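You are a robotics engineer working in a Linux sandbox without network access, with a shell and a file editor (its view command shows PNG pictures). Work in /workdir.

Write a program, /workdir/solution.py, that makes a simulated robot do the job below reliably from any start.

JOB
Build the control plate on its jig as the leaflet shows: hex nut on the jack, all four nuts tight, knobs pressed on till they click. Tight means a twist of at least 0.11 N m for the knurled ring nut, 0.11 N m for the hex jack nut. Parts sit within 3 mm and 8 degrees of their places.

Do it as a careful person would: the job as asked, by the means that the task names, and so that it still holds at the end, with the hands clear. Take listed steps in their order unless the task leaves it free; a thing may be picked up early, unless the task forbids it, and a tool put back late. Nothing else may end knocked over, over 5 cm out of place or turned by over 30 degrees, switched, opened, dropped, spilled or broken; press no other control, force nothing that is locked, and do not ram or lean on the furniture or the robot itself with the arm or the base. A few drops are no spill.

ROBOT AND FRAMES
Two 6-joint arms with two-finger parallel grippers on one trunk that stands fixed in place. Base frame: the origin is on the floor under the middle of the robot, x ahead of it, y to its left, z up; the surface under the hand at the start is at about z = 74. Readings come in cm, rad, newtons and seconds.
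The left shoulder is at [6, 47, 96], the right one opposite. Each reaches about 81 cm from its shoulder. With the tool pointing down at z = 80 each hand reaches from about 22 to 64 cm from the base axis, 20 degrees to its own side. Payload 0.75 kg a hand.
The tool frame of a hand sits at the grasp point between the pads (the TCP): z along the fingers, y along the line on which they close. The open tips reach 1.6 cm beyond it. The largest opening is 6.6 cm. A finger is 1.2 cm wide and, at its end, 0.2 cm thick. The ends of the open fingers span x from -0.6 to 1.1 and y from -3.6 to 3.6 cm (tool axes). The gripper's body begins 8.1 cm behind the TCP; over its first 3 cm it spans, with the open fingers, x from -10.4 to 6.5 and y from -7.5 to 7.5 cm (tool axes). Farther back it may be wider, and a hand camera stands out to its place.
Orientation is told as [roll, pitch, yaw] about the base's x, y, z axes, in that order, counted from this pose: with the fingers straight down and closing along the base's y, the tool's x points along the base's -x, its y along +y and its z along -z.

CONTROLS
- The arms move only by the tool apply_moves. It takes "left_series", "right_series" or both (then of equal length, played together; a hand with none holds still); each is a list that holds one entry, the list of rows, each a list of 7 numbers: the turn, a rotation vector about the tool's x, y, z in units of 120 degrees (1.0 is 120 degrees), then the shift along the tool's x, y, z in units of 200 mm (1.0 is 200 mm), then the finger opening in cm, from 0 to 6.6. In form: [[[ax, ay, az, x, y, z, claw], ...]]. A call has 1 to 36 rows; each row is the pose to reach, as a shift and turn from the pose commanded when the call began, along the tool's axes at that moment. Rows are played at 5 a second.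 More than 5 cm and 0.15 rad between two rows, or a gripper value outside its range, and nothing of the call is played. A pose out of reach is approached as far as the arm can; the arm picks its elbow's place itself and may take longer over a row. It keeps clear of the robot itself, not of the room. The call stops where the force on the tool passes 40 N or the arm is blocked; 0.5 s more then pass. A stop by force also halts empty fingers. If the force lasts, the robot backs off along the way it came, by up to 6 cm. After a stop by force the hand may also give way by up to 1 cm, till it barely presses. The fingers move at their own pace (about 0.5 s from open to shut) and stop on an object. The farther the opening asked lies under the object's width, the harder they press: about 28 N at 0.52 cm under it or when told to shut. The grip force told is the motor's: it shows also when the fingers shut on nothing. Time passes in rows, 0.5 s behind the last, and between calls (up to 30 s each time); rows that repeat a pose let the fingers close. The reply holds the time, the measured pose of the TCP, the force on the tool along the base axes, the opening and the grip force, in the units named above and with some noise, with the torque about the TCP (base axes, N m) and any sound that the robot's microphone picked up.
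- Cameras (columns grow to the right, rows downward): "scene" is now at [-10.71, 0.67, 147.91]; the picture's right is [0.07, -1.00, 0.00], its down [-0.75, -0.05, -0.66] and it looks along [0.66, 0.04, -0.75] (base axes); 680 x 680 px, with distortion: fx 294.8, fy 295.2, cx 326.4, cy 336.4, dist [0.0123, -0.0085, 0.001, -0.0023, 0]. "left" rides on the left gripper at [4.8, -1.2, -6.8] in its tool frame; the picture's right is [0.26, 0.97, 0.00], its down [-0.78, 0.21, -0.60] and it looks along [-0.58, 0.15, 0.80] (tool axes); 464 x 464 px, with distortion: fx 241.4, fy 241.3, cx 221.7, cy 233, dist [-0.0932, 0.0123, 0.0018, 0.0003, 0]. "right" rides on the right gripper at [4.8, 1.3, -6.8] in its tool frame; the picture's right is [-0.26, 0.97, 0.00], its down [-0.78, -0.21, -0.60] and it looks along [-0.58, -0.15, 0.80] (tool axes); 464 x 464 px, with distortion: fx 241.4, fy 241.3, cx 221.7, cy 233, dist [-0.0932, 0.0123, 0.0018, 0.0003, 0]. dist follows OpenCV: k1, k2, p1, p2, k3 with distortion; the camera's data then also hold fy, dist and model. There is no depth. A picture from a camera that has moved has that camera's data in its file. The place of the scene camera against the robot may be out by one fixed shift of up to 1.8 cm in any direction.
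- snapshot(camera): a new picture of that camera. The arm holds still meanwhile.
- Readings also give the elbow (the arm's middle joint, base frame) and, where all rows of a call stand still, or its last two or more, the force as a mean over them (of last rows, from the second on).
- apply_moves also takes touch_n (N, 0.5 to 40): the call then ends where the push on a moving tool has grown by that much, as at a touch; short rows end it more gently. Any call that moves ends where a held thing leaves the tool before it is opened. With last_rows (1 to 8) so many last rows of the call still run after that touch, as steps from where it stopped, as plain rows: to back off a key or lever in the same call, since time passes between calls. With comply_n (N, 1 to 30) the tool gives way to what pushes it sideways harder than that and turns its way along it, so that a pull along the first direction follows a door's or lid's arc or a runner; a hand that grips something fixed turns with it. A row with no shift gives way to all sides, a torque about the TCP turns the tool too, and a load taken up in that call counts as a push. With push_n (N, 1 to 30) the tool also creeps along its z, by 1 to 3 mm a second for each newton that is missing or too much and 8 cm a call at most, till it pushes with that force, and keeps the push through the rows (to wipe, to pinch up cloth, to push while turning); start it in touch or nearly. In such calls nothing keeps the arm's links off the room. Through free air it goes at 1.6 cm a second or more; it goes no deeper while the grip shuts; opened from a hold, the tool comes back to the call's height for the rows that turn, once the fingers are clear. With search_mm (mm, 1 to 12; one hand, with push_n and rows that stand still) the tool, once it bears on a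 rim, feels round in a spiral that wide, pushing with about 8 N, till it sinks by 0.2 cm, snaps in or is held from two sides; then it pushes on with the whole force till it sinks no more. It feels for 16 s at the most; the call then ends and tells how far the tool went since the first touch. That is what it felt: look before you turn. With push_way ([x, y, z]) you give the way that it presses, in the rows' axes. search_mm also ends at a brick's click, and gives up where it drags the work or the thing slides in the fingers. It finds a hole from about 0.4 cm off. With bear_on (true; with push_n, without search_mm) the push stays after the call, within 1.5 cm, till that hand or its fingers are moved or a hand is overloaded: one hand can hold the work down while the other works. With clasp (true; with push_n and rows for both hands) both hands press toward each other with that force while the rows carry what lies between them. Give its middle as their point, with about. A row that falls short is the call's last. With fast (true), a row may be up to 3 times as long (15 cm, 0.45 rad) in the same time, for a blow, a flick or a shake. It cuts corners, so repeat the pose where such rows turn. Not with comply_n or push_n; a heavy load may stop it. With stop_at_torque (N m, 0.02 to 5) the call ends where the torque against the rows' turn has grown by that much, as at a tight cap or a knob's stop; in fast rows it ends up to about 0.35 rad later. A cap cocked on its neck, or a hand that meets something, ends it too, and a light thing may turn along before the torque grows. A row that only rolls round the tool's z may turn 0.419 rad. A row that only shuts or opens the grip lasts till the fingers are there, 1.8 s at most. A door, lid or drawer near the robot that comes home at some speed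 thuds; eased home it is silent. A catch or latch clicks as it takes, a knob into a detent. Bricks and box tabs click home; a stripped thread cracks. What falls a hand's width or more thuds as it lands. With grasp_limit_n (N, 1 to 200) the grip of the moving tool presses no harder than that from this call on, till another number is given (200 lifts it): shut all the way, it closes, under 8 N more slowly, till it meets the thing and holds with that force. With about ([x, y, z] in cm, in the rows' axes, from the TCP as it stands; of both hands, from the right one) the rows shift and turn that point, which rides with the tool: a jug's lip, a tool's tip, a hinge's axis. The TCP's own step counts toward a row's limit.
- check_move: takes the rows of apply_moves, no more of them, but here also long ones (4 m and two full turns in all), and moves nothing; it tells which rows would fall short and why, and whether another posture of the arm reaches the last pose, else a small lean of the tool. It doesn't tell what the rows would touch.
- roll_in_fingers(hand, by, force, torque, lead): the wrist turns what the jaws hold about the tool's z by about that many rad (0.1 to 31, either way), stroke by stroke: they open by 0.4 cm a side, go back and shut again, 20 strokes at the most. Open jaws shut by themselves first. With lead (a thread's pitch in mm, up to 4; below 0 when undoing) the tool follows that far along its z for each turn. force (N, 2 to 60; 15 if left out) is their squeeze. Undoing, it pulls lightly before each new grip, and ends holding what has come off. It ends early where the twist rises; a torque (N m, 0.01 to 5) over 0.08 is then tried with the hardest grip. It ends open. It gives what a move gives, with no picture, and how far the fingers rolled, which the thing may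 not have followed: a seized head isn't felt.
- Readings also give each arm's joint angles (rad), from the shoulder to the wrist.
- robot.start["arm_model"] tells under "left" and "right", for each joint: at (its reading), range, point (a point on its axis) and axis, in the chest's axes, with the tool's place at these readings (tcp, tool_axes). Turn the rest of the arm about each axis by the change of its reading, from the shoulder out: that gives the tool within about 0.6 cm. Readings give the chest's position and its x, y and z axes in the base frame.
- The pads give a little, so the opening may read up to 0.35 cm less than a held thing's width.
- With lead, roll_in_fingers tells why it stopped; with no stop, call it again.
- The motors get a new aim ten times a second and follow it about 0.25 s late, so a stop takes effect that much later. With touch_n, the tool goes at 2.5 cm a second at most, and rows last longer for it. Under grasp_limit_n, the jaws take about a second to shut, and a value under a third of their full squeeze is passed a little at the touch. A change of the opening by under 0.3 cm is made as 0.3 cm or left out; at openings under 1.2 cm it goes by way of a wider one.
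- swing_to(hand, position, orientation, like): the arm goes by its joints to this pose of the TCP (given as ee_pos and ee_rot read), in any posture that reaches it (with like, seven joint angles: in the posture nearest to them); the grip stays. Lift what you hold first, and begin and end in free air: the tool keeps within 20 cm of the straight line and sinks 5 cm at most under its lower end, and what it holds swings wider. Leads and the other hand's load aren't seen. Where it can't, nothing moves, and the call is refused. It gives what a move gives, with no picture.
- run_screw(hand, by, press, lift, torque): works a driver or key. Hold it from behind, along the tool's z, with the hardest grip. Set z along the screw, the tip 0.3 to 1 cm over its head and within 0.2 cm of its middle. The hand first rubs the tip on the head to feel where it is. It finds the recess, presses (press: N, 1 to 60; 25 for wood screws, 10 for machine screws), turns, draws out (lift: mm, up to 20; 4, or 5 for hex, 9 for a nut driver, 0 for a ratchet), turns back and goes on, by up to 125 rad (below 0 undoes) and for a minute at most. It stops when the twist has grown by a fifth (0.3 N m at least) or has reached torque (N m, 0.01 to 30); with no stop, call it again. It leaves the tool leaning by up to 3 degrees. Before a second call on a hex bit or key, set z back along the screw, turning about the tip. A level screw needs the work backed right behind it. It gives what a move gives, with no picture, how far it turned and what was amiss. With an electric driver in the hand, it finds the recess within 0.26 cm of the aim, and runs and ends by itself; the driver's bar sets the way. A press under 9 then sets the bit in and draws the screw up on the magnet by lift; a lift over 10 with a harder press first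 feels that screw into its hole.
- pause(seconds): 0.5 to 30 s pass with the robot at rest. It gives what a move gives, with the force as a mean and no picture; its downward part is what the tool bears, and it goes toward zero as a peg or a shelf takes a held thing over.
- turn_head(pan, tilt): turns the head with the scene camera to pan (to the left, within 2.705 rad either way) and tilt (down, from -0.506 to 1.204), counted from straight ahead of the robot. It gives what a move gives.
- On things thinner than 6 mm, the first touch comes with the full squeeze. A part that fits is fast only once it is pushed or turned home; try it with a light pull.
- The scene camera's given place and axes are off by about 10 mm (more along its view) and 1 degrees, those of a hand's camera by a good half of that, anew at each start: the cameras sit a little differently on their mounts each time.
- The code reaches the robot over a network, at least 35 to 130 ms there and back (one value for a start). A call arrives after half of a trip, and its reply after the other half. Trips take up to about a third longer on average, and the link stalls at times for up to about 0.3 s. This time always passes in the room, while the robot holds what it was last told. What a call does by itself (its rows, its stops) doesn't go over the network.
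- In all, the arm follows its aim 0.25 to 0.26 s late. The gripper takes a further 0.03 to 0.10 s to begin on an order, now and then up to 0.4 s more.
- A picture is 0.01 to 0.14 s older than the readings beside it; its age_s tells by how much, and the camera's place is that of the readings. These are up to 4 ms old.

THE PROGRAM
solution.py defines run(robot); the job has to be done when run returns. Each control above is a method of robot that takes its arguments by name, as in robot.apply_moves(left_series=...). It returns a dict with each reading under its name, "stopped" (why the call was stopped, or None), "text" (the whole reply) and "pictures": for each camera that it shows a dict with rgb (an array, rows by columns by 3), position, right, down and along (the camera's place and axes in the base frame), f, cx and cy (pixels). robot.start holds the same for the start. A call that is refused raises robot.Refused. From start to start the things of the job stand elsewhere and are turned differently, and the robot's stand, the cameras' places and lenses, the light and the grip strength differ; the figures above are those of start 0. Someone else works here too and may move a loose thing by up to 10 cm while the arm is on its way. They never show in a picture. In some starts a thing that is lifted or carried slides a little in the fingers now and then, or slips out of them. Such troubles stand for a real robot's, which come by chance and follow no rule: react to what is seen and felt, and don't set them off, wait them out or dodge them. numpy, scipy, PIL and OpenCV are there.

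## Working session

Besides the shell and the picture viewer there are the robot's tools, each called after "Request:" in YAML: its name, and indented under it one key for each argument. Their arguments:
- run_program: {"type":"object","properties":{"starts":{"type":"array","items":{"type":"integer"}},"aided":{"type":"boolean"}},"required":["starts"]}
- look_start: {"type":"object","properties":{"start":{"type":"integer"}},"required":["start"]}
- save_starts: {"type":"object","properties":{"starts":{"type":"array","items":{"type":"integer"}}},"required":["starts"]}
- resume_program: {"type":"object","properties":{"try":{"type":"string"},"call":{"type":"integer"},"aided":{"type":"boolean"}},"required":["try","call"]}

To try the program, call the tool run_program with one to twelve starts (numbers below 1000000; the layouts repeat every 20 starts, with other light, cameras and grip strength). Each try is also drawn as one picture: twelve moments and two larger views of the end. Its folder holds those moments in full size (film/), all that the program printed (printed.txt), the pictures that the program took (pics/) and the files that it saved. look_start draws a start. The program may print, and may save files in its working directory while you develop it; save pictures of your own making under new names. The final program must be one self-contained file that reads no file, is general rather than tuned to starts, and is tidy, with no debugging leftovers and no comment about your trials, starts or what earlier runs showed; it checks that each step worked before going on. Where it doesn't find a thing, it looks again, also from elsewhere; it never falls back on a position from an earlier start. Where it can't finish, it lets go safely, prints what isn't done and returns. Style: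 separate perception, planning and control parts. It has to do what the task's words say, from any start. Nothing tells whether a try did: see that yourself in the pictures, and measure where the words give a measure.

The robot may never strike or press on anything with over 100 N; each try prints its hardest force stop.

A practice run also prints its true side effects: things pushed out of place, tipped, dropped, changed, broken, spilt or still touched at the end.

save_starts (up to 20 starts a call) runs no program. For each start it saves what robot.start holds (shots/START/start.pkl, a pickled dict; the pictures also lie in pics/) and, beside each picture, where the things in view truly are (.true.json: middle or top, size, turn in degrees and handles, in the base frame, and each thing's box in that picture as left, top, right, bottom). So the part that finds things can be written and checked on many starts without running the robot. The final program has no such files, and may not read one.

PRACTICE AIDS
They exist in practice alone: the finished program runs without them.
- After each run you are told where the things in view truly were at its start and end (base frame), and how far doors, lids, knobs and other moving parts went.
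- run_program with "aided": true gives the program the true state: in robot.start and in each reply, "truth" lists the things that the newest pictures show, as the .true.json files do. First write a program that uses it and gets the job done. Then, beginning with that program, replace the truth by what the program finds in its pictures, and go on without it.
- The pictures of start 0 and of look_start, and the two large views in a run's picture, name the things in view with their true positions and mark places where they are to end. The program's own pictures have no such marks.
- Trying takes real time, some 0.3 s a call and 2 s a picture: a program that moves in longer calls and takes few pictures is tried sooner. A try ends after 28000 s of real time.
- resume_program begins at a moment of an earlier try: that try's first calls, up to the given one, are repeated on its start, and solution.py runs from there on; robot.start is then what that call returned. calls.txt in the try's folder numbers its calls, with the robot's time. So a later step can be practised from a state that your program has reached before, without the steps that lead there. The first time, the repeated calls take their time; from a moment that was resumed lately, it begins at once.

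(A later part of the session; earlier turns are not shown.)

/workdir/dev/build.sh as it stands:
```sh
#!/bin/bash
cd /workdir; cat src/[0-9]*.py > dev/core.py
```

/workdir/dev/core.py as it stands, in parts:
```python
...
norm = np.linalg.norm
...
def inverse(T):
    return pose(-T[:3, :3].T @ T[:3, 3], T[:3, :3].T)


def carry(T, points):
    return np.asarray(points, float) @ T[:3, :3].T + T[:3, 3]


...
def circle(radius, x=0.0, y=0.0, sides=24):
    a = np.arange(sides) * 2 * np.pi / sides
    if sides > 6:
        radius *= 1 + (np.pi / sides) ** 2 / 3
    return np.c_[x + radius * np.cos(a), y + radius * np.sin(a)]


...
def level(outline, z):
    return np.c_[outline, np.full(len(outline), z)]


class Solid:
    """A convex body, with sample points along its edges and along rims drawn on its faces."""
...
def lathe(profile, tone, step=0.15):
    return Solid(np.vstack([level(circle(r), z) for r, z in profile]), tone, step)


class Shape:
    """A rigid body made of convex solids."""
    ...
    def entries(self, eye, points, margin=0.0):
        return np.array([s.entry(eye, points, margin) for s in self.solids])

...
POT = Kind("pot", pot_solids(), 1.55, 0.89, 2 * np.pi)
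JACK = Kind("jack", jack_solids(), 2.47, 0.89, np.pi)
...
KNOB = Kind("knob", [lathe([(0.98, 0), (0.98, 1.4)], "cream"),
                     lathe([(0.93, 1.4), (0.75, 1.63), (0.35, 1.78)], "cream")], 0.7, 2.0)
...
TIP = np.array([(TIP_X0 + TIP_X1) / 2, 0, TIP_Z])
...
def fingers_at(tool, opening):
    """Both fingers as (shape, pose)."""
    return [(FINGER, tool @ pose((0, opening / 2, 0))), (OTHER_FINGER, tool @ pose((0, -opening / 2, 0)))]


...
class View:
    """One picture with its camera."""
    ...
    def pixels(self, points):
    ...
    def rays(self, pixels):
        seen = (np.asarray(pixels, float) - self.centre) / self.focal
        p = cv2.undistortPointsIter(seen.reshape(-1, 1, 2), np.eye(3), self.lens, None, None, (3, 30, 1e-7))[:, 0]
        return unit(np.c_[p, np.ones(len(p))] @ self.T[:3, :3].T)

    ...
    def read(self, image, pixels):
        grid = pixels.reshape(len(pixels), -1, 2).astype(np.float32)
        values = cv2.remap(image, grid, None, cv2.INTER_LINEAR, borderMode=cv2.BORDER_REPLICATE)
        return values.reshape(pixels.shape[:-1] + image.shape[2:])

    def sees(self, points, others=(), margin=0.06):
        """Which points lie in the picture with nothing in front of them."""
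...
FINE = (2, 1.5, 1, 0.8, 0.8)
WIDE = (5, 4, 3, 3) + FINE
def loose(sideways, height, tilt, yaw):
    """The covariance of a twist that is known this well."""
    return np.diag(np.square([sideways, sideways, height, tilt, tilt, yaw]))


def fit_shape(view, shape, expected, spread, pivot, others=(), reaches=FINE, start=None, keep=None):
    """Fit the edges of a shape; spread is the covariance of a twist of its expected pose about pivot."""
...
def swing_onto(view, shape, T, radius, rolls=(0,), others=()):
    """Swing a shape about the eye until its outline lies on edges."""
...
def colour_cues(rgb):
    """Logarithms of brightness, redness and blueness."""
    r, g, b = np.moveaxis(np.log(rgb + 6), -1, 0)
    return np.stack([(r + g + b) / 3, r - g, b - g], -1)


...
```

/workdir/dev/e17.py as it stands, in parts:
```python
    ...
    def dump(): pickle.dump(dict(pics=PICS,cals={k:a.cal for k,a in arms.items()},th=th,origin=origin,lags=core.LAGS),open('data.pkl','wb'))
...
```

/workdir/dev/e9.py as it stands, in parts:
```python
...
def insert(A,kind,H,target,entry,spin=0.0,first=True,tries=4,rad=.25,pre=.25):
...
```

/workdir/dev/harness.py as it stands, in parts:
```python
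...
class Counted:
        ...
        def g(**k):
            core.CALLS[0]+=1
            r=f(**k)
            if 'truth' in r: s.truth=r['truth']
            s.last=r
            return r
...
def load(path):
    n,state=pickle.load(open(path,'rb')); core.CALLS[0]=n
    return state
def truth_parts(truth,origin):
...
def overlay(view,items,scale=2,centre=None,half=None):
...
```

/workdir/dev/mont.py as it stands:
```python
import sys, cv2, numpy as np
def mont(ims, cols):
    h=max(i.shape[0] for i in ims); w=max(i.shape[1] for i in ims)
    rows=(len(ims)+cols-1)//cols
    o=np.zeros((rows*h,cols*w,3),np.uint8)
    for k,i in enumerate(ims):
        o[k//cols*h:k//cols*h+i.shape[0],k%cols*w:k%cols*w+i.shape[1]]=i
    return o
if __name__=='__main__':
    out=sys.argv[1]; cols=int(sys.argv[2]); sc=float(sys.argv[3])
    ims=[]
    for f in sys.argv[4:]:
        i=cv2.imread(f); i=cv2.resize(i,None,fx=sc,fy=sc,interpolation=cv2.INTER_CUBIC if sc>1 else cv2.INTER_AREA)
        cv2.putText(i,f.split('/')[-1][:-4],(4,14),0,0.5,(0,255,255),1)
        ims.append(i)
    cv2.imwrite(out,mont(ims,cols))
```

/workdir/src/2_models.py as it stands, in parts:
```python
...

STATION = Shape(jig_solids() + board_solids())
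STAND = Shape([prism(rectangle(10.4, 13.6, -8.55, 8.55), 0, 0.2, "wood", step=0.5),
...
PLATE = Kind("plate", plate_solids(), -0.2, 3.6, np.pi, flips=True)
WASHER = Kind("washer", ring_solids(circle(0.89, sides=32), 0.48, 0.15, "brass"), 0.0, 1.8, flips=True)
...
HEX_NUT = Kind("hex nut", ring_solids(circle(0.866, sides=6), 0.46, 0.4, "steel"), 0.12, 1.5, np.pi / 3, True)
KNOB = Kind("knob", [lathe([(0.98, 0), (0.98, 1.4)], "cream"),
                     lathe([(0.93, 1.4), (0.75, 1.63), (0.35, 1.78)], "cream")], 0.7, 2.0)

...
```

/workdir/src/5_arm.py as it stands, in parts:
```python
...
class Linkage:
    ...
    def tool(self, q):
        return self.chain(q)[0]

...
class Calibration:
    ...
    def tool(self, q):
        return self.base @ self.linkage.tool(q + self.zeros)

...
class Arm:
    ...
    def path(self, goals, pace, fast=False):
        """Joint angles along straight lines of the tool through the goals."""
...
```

```bash
cd /workdir; cat > dev/ds.py <<'E'
import sys,pickle,glob,time
sys.path.insert(0,'/workdir/dev')
from harness import *
from mont import mont
np.set_printoptions(precision=2,suppress=True,linewidth=220)
def views(tags,starts=None):
    for f in sorted(glob.glob('/workdir/runs/024_*/data.pkl')):
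        s=int(f.split('start')[1].split('/')[0])
        if starts and s not in starts: continue
        D=pickle.load(open(f,'rb')); P=truth_parts(D['th'],D['origin'])
        for side,tag,r,q,w in D['pics']:
            if tag not in tags: continue
            v=View(r); c=D['cals'][side]; v.q=q; v.opening=w; v.tool=c.tool(q); v.T=v.tool@c.mount; v.screens=fingers_at(v.tool,w); v.s=s; v.side=side; v.tag=tag; v.P=P; v.th=D['th']; v.origin=D['origin']
            yield v
E
cat > dev/t11.py <<'E'
from ds import *
ims=[overlay(v,[(k.shape,T,(0,255,0)) for k,T in v.P if k in(POT,JACK,KNOB)],1) for v in views('s',(14,23))]
cv2.imwrite('/workdir/v/m.png',mont(ims,4))
for v in views('n'):
    tip=carry(v.tool,TIP)+v.tool[:3,2]*7
    k,T=min(v.P,key=lambda p:norm(p[1][:3,3]-tip))
    st=swing_onto(v,k.shape,T,20); f=fit_shape(v,k.shape,T,loose(.5,.01,.002,.1),T[:3,3],(),WIDE,st); g=fit_shape(v,k.shape,f.T,loose(.5,.5,.002,.1),T[:3,3],(),FINE)
    print(v.s,v.side[0],k.name[0],T[:2,3].round(),f'{f.score:.2f}',(f.T-T)[:2,3],f'{g.score:.2f}',(g.T-T)[:3,3],end='   ##  ' )
    if k is JACK: print()
E
cd dev; OMP_NUM_THREADS=1 python3 t11.py | sed 's/   ##  /\n/g' | grep . | paste - - | cut -c1-160
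```

```text
11 l p [-9. 19.] 0.64 [-0.07 -0.03] 0.64 [-0.07 -0.03 -0.03]	11 l k [10. 22.] 0.65 [-0.04  0.08] 0.68 [-0.11  0.1   0.2 ]
11 l k [-15.  21.] 0.65 [-0.  0.] 0.69 [-0.1  -0.01  0.3 ]	11 l k [-12.  26.] 0.59 [-0.09  0.02] 0.63 [-0.18  0.07  0.34]
11 r p [-7.  3.] 0.65 [-0.04 -0.04] 0.65 [-0.04 -0.04 -0.02]	11 r p [-13.   2.] 0.67 [ 0.02 -0.02] 0.67 [ 0.02 -0.03  0.05]
11 r j [ 16. -14.] 0.74 [-0.01  0.01] 0.74 [-0.02  0.01  0.04]	14 l p [17. 31.] 0.67 [ 0.22 -0.03] 0.67 [ 0.22 -0.03  0.  ]
14 l p [-10.   7.] 0.71 [0.05 0.08] 0.71 [0.05 0.08 0.  ]	14 l j [ 4. 22.] 0.70 [ 0.12 -0.01] 0.71 [ 0.1  -0.01  0.09]
14 l k [17. 16.] 0.63 [ 0.15 -0.03] 0.66 [ 0.05 -0.05  0.23]	14 l k [-5. 17.] 0.64 [0.13 0.01] 0.66 [0.08 0.02 0.16]
14 l k [ 3. 27.] 0.67 [ 0.22 -0.01] 0.68 [ 0.17 -0.05  0.18]	14 r p [-8. -5.] 0.69 [0.04 0.04] 0.69 [ 0.04  0.04 -0.01]
16 l p [-13.  12.] 0.63 [0.04 0.01] 0.63 [ 0.05  0.02 -0.06]	16 l p [ 4. 24.] 0.63 [0.12 0.02] 0.63 [0.12 0.03 0.01]
16 l p [ 5. -2.] 0.71 [ 0.01 -0.  ] 0.72 [0.   0.01 0.04]	16 l j [17.  4.] 0.65 [-0.03 -0.11] 0.66 [ 0.03 -0.1  -0.12]
16 l k [-5. 27.] 0.65 [0.05 0.08] 0.67 [-0.04  0.06  0.22]	16 l k [-6. 14.] 0.65 [0.04 0.03] 0.68 [0.02 0.12 0.26]
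16 l k [ 1. 16.] 0.63 [ 0.   -0.01] 0.63 [-0.02 -0.03  0.09]	2 l p [-2. 27.] 0.61 [ 0.04 -0.01] 0.61 [ 0.03 -0.01  0.04]
2 l p [-11.  10.] 0.65 [-0.    0.08] 0.66 [ 0.02  0.08 -0.08]	2 l p [-2. 20.] 0.61 [ 0.13 -0.02] 0.61 [ 0.12 -0.03  0.03]
2 l j [-8. 26.] 0.74 [0.13 0.01] 0.74 [0.12 0.02 0.03]	2 l k [-15.  17.] 0.60 [0.06 0.07] 0.65 [-0.03  0.06  0.3 ]
2 l k [11. 13.] 0.67 [ 0.08 -0.06] 0.71 [-0.05 -0.06  0.22]	2 l k [ 9. 22.] 0.62 [ 0.11 -0.03] 0.66 [ 0.02 -0.05  0.23]
23 l p [12. 23.] 0.60 [0.16 0.  ] 0.61 [ 0.12 -0.01  0.11]	23 l p [12. 13.] 0.68 [ 0.13 -0.03] 0.69 [ 0.11 -0.01  0.07]
23 l p [ 1. 27.] 0.58 [0.14 0.03] 0.59 [0.1  0.03 0.12]	23 l k [15. 31.] 0.58 [ 0.18 -0.06] 0.64 [0.09 0.02 0.39]
23 l k [-8. 13.] 0.59 [0.06 0.08] 0.64 [-0.01  0.15  0.32]	23 l k [7. 2.] 0.69 [-0.04 -0.06] 0.70 [-0.1  -0.03  0.13]
23 r j [ 7. -7.] 0.69 [-0.04 -0.01] 0.68 [-0.04 -0.01 -0.02]	29 l p [-15.   8.] 0.68 [-0.01  0.  ] 0.69 [-0.    0.   -0.05]
29 l p [ 3. 30.] 0.62 [-0.06  0.07] 0.62 [-0.07  0.07  0.04]	29 l j [17.  1.] 0.74 [ 0.02 -0.01] 0.74 [ 0.04 -0.02 -0.03]
29 l k [-8. 15.] 0.62 [0.   0.03] 0.67 [-0.01  0.11  0.31]	29 l k [-7. -2.] 0.56 [0.02 0.02] 0.61 [-0.    0.1   0.29]
29 l k [ 8. 21.] 0.62 [-0.03  0.01] 0.66 [-0.12  0.    0.29]	29 r p [-12.  -9.] 0.68 [0.04 0.01] 0.68 [ 0.02 -0.    0.06]
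6 l p [-13.  14.] 0.74 [0.03 0.04] 0.74 [0.03 0.05 0.03]	6 l p [-11.   1.] 0.64 [-0.02  0.02] 0.64 [-0.01  0.01 -0.04]
6 l p [-11.  24.] 0.64 [0.1  0.05] 0.64 [ 0.11  0.06 -0.05]	6 l j [-16.   3.] 0.80 [-0.02  0.06] 0.80 [-0.02  0.09  0.13]
6 l k [ 6. 19.] 0.58 [0.16 0.02] 0.63 [ 0.07 -0.02  0.32]	6 l k [10. 31.] 0.61 [ 0.17 -0.01] 0.67 [ 0.06 -0.04  0.34]
6 l k [-8.  8.] 0.68 [0.04 0.05] 0.71 [-0.02  0.05  0.22]	7 l p [ 6. 24.] 0.61 [ 0.11 -0.03] 0.62 [ 0.09 -0.05  0.06]
7 l p [-14.  -2.] 0.75 [-0.05 -0.03] 0.75 [-0.03 -0.04 -0.07]	7 l p [-5. 14.] 0.66 [-0.    0.01] 0.66 [ 0.    0.01 -0.02]
7 l k [ 5. 16.] 0.67 [0.05 0.03] 0.71 [0.02 0.09 0.22]	7 l k [-14.  26.] 0.64 [ 0.07 -0.02] 0.72 [0.01 0.07 0.33]
7 r j [ 14. -11.] 0.72 [-0.01 -0.04] 0.73 [ 0.   -0.03 -0.03]	7 r k [ 5. -8.] 0.58 [ 0.02 -0.01] 0.62 [-0.04 -0.05  0.21]
```

View /workdir/v/m.png

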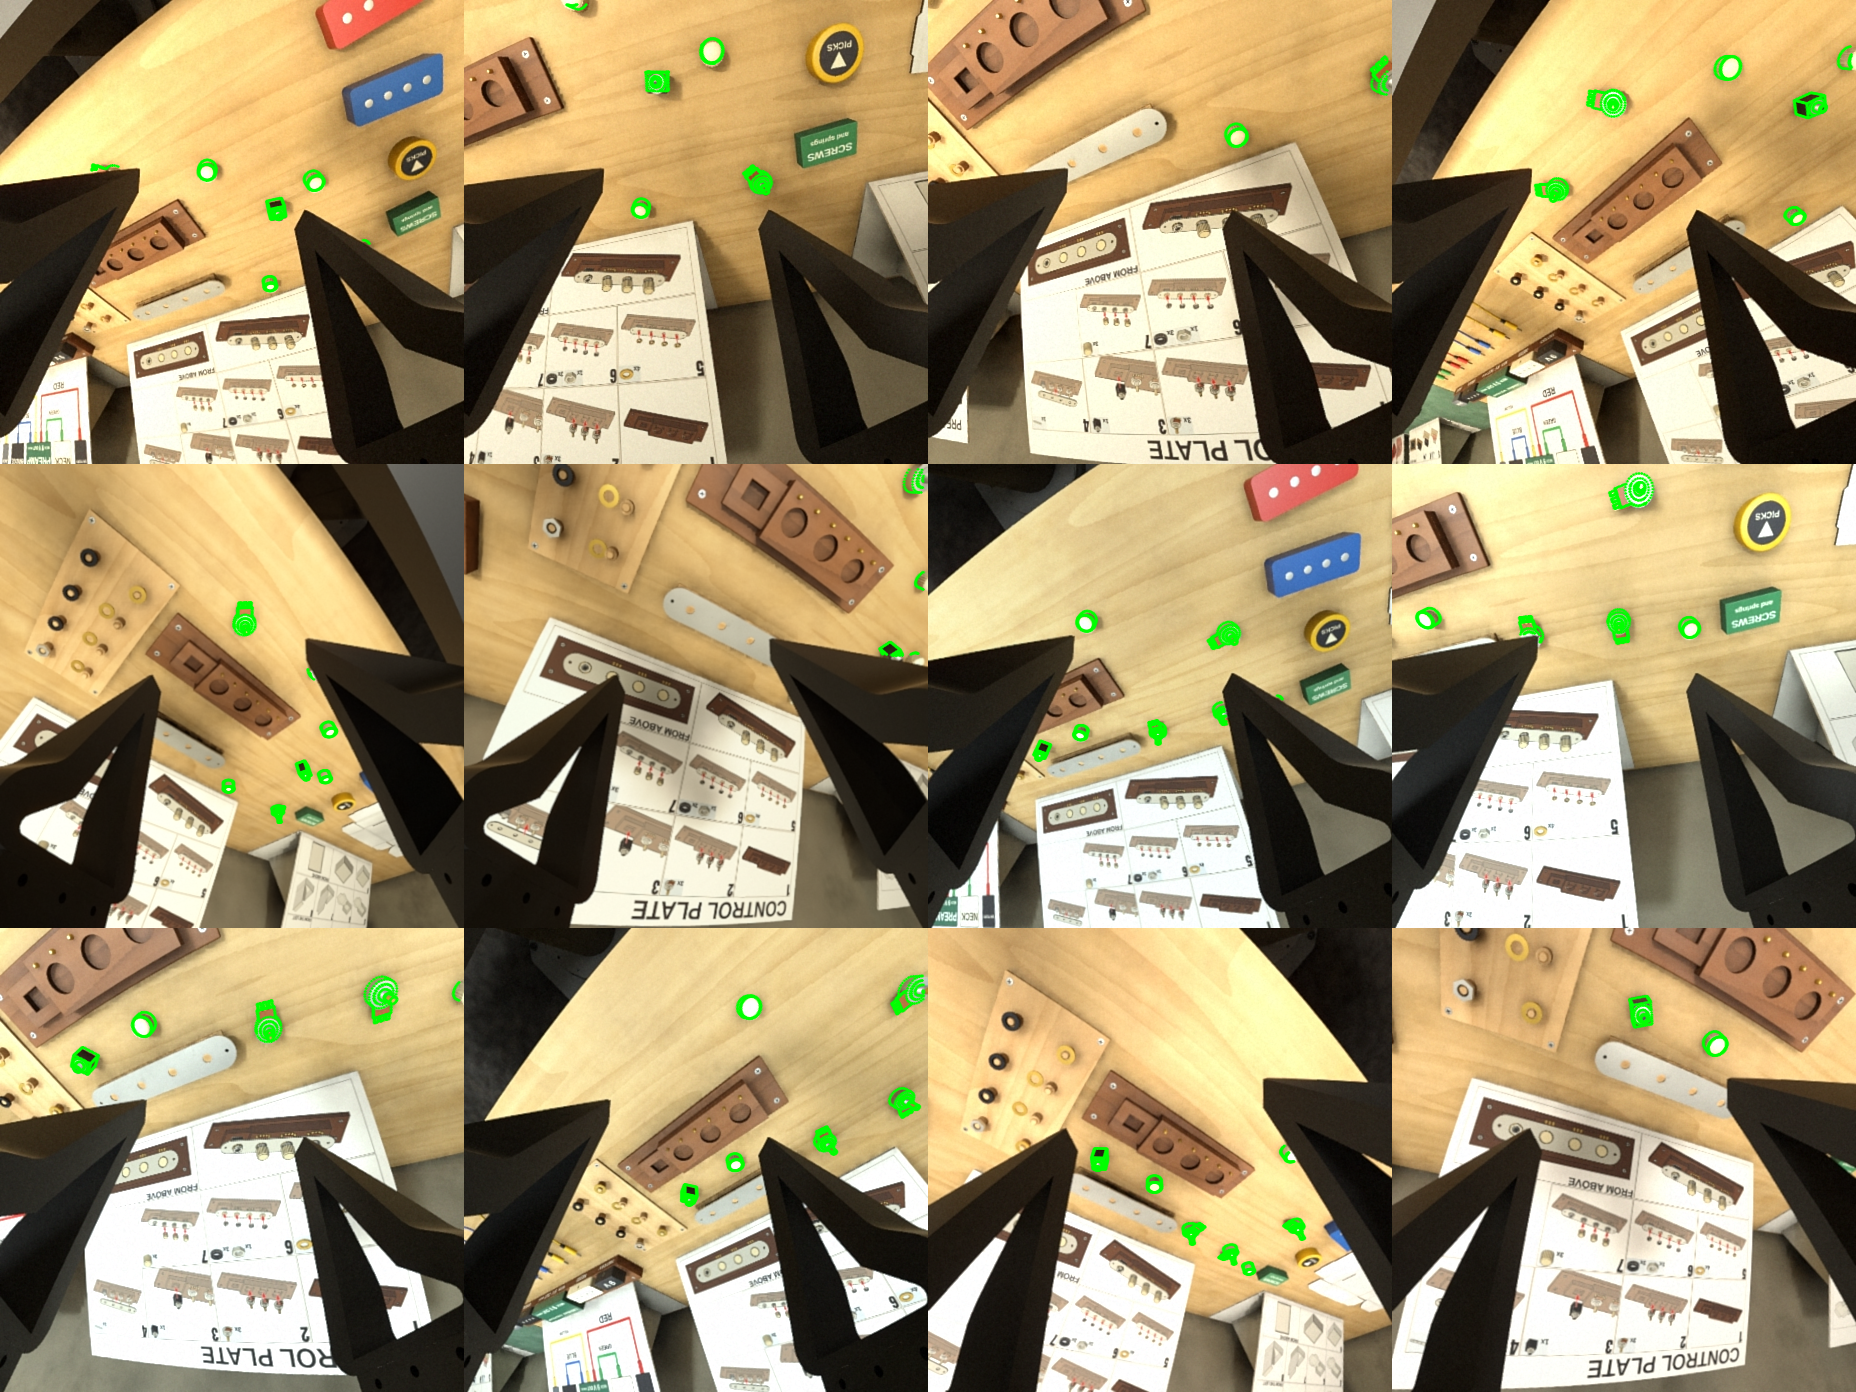

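```bash
cd /workdir/dev; cat > t11.py <<'E'
from ds import *
ims=[]
for v in views('nsc',(23,6)):
    for k,T in v.P:
        if k is KNOB and v.sees(T[None,:3,3]+UP*2)[0] and norm(v.eye-T[:3,3])<19.5 and len(ims)<12:
            ims.append(overlay(v,[],6,T[:3,3]+UP*.9,28)); ims.append(overlay(v,[(k.shape,T,(0,0,255))],6,T[:3,3]+UP*.9,28))
top=mont(ims,6)
x,y=np.arange(-24,42,.1),np.arange(-45,50,.1)
G=np.stack(np.broadcast_arrays(x[::-1,None],y[::-1],0),-1); out=[]
for s in(23,6):
    acc=np.zeros(G.shape); n=np.zeros(G.shape[:2])+1e-6
    for v in views('s',(s,)):
        p=v.pixels(G); im=v.read(v.soft,p); ok=v.sees(G[::4,::4].reshape(-1,3),margin=.3).reshape(G[::4,::4].shape[:2]); ok=cv2.resize(ok.astype(np.uint8),G.shape[1::-1],interpolation=0)/norm(G-v.eye,axis=-1)**8*1e11
        acc+=im*ok[...,None]; n+=ok
    im=(acc/n[...,None])[...,::-1].astype(np.uint8).copy()
    for X in range(-20,41,10): cv2.putText(im,str(X),(0,int((42-X)*10)),0,.5,(255,0,0),1); cv2.line(im,(0,int((42-X)*10)),(950,int((42-X)*10)),(255,0,0),1)
    for Y in range(-40,41,10): cv2.putText(im,str(Y),(int((50-Y)*10),15),0,.5,(255,0,0),1); cv2.line(im,(int((50-Y)*10),0),(int((50-Y)*10),660),(255,0,0),1)
    out.append(im)
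out=np.hstack(out); cv2.imwrite('/workdir/v/m.png',np.vstack([cv2.resize(top,(1900,top.shape[0]*1900//top.shape[1])),out]))
E
OMP_NUM_THREADS=1 python3 t11.py
```

```text
(no output)
```

View /workdir/v/m.png

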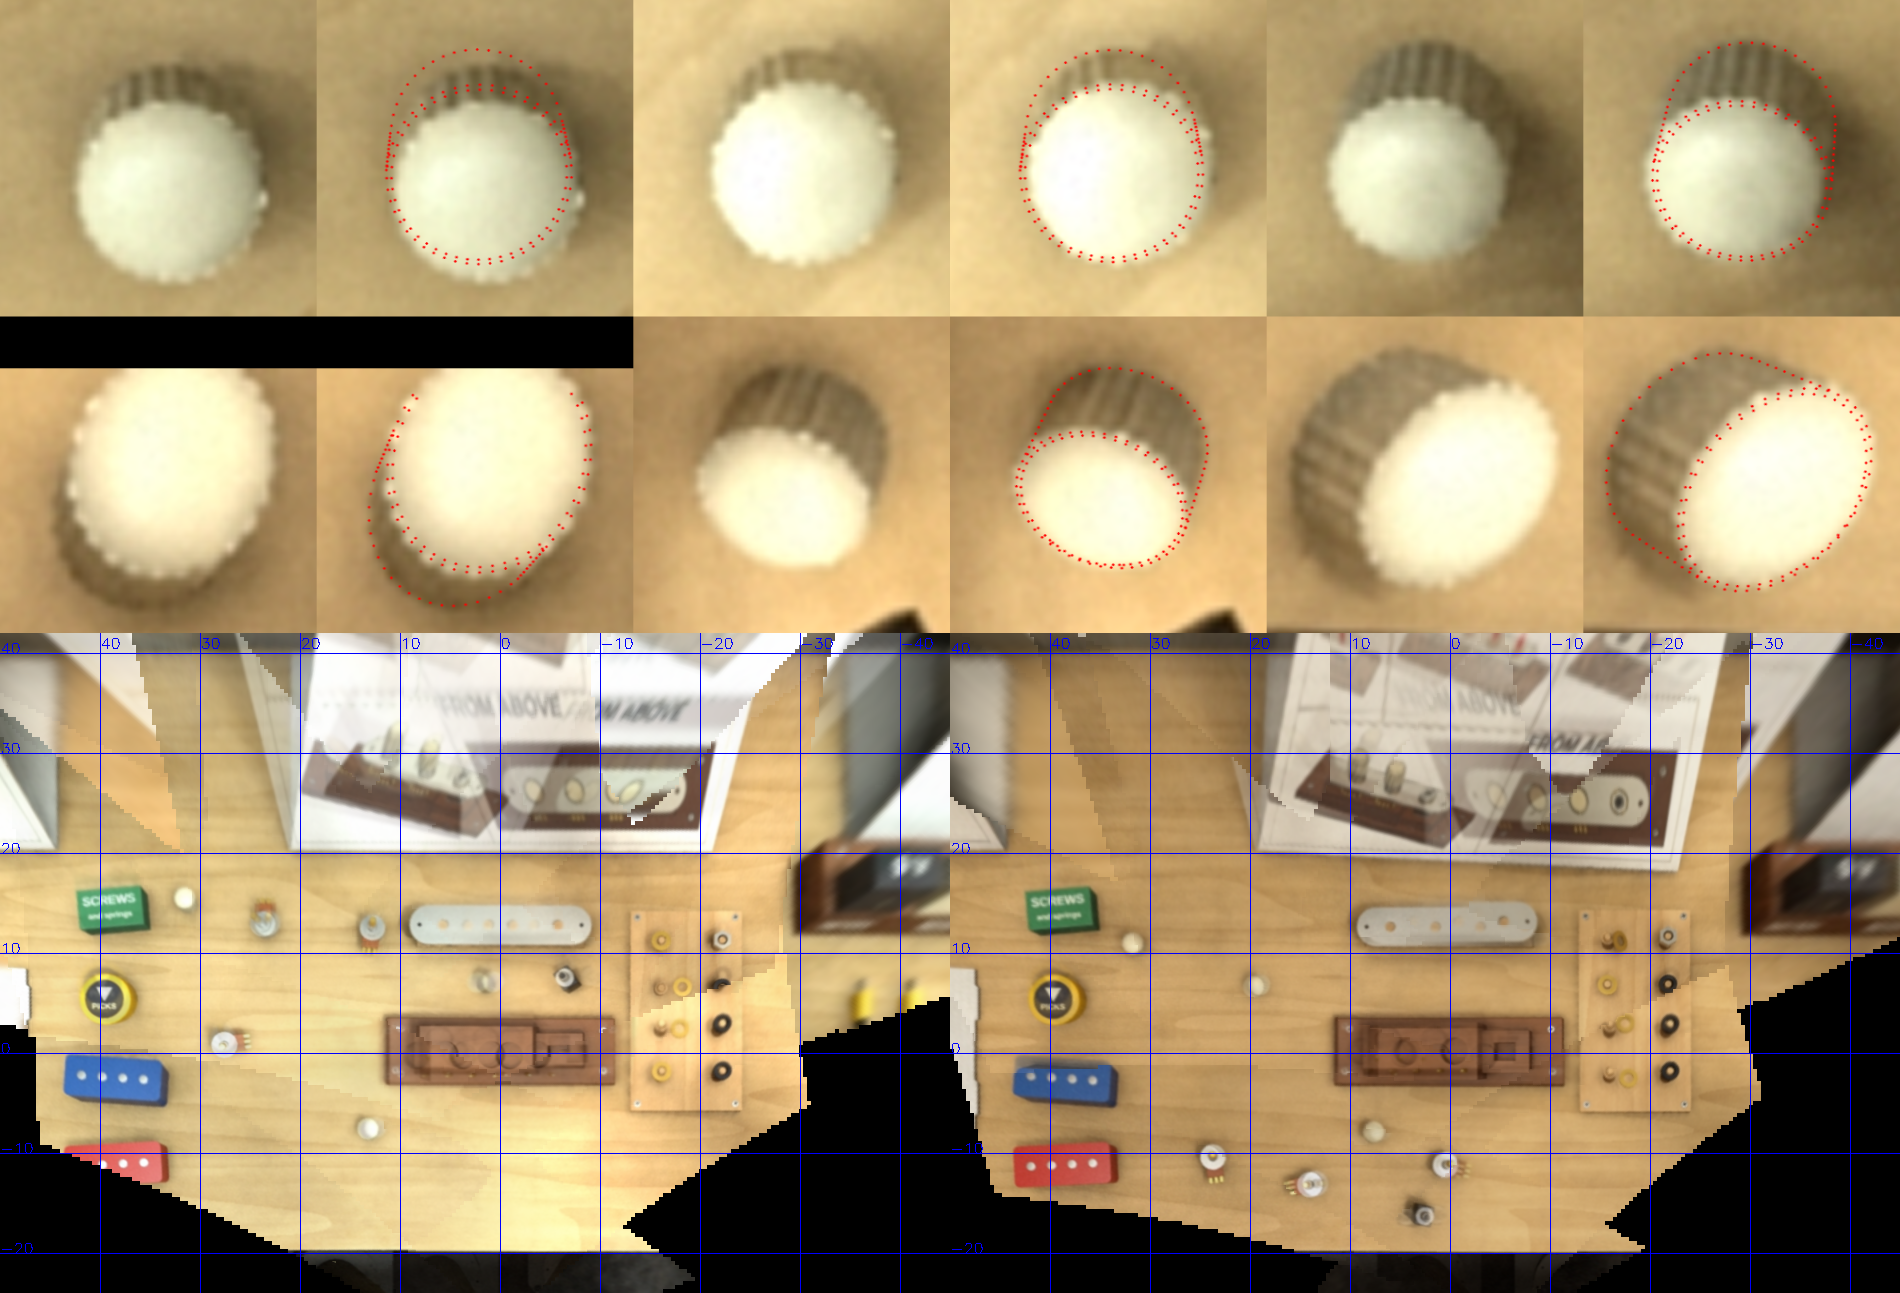

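```bash
cd /workdir; python3 - <<'E'
p='/workdir/src/2_models.py'; s=open(p).read()
s=s.replace('''[lathe([(0.98, 0), (0.98, 1.4)], "cream"),
                     lathe([(0.93, 1.4), (0.75, 1.63), (0.35, 1.78)], "cream")]''','''[Solid(np.vstack([level(circle(r), z) for r, z in KNOB_PROFILE]), "cream", 0.15)]''')
s=s.replace('''STATION = Shape(''','''KNOB_PROFILE = ((1.0, 0), (1.0, 1.45), (0.72, 1.67), (0.3, 1.79))
STATION = Shape(''')
open(p,'w').write(s)
E
dev/build.sh; cd dev; cat > t11.py <<'E'
from ds import *
K=KNOB.shape.solids[0]; print(K.sharp.sum(),len(K.sharp))
E=[];S={}
for v in views('ns'):
    cues=colour_cues(v.soft); g=np.stack(np.meshgrid(np.arange(464.),np.arange(464.)),-1)
    for k,T in v.P:
        if not v.sees(carry(T,k.shape.corners[::7]),margin=.4).all() or norm(v.eye-T[:3,3])>42 or k is PLATE and 0: continue
        if k is WASHER and 1<T[2,3]+.07<1.4: continue
        f=fit_shape(v,k.shape,T,loose(.15,.01,.002,.05),T[:3,3],(),(3,)+FINE); T=f.T
        if k is KNOB and v.tag=='n' and norm(v.eye-T[:3,3])<20: g2=fit_shape(v,k.shape,T,loose(.5,.5,.002,.1),T[:3,3]); E.append((g2.T[2,3],g2.score))
        p=v.pixels(carry(T,k.shape.corners)); lo=np.maximum(p.min(0)-8,0).astype(int); hi=np.minimum(p.max(0)+8,463).astype(int)
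        pix=g[lo[1]:hi[1],lo[0]:hi[0]]; c=cues[lo[1]:hi[1],lo[0]:hi[0]]; B=inverse(T); eye=carry(B,v.eye); far=carry(B,v.eye+v.rays(pix.reshape(-1,2))*80)
        en=k.shape.entries(eye,far); hit=np.isfinite(en.min(0)); which=en.argmin(0); lab=np.full(len(far),-1); names=[]
        for i,s in enumerate(k.shape.solids):
            m=hit&(which==i); X=eye+(far[m]-eye)*en[i,m,None]; n=s.planes[(X@s.planes[:,:3].T+s.planes[:,3]).argmax(1),2]
            for nm,mm in((s.tone+'_top',n>.5),(s.tone+'_side',n<=.5)):
                if nm not in names: names.append(nm)
                idx=np.flatnonzero(m)[mm]; lab[idx]=names.index(nm)
        lab=lab.reshape(pix.shape[:2]); bg=cv2.erode((lab<0).astype(np.uint8),np.ones((5,5)))>0; ref=np.median(c[bg],0)
        for i,nm in enumerate(names):
            m=cv2.erode((lab==i).astype(np.uint8),np.ones((2,2)))>0
            if m.any(): S.setdefault(k.name+' '+nm,[]).append((c[m]-ref)[np.random.randint(m.sum(),size=30)])
        if k in(POT,KNOB,JACK): S.setdefault('bg',[]).append((c[bg]-ref)[np.random.randint(bg.sum(),size=30)]); S.setdefault('ref',[]).append(ref[None])
print(np.mean(E,0),np.std(E,0))
for n in sorted(S):
    a=np.vstack(S[n]); print(f'{n:24s}',len(S[n]),*[np.percentile(a[:,j],[5,25,50,75,95]) for j in range(3)])
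pickle.dump(S,open('tones.pkl','wb'))
E
OMP_NUM_THREADS=1 python3 t11.py
```

```text
96 552
[-0.31  0.71] [0.07 0.04]
bg                       237 [-0.38 -0.06  0.    0.04  0.12] [-0.02 -0.01  0.    0.01  0.03] [-0.05 -0.01  0.    0.01  0.03]
hex nut steel_side       22 [-0.56 -0.42 -0.32 -0.23 -0.11] [-0.07 -0.04 -0.01  0.01  0.1 ] [-0.03  0.04  0.06  0.1   0.14]
hex nut steel_top        22 [-0.41 -0.2  -0.07  0.03  0.24] [-0.18 -0.14 -0.09 -0.06  0.01] [0.04 0.14 0.18 0.24 0.29]
jack black_side          32 [-1.88 -1.54 -1.12 -0.86 -0.54] [-0.05  0.02  0.04  0.07  0.13] [-0.25 -0.09 -0.02  0.04  0.15]
jack black_top           32 [-1.13 -0.87 -0.6  -0.38 -0.11] [-0.18 -0.15 -0.12 -0.04 -0.  ] [0.02 0.11 0.25 0.32 0.37]
jack steel_side          33 [-0.44 -0.12  0.03  0.15  0.34] [-0.19 -0.17 -0.15 -0.12 -0.06] [0.09 0.24 0.29 0.32 0.35]
jack steel_top           33 [-0.17  0.01  0.15  0.27  0.47] [-0.2  -0.18 -0.17 -0.15 -0.04] [0.05 0.29 0.32 0.34 0.37]
knob cream_side          114 [-0.67 -0.45 -0.24 -0.08  0.1 ] [-0.1  -0.07 -0.04 -0.    0.04] [-0.12 -0.02  0.06  0.1   0.15]
knob cream_top           117 [0.12 0.27 0.35 0.4  0.48] [-0.22 -0.17 -0.14 -0.12 -0.09] [0.13 0.19 0.22 0.25 0.34]
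plate steel_side         6 [-0.15 -0.08  0.01  0.16  0.38] [-0.13 -0.12 -0.11 -0.1  -0.07] [0.17 0.2  0.23 0.25 0.27]
plate steel_top          8 [-0.47  0.14  0.22  0.31  0.56] [-0.18 -0.18 -0.17 -0.13 -0.02] [0.12 0.27 0.3  0.32 0.33]
pot brass_side           83 [-0.74 -0.56 -0.45 -0.34 -0.18] [-0.01  0.07  0.1   0.13  0.17] [-0.76 -0.6  -0.47 -0.32 -0.1 ]
pot brass_top            87 [-0.4  -0.21 -0.06  0.13  0.32] [-0.17 -0.07 -0.    0.02  0.06] [-0.42 -0.28 -0.2  -0.12  0.12]
pot orange_side          1 [-1.22 -1.21 -1.18 -0.89 -0.89] [0.23 0.23 0.42 0.43 0.44] [-0.23 -0.23 -0.23 -0.13 -0.13]
pot orange_top           87 [-0.61 -0.46 -0.37 -0.27 -0.1 ] [0.11 0.21 0.27 0.31 0.37] [-0.24 -0.15 -0.05  0.04  0.16]
pot steel_side           78 [-0.67 -0.41 -0.23 -0.07  0.17] [-0.17 -0.13 -0.06 -0.01  0.05] [-0.09  0.04  0.15  0.25  0.33]
pot steel_top            87 [-0.21 -0.01  0.15  0.3   0.49] [-0.2  -0.18 -0.17 -0.15 -0.08] [0.19 0.29 0.31 0.33 0.37]
ref                      237 [4.71 4.93 5.02 5.12 5.27] [0.12 0.16 0.21 0.23 0.26] [-0.51 -0.45 -0.4  -0.37 -0.33]
ring nut black_side      37 [-2.01 -1.61 -1.42 -1.22 -0.82] [0.02 0.09 0.14 0.17 0.22] [-0.29 -0.2  -0.14 -0.06  0.03]
ring nut black_top       37 [-1.38 -1.18 -0.97 -0.56  0.02] [-0.14 -0.07 -0.04 -0.01  0.03] [-0.03  0.07  0.12  0.19  0.31]
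washer brass_side        13 [-0.98 -0.81 -0.73 -0.52 -0.46] [0.06 0.09 0.13 0.19 0.21] [-0.55 -0.46 -0.4  -0.27 -0.24]
washer brass_top         84 [-0.55 -0.34 -0.23 -0.12  0.01] [-0.02 -0.    0.02  0.05  0.14] [-0.38 -0.33 -0.26 -0.13 -0.01]
```

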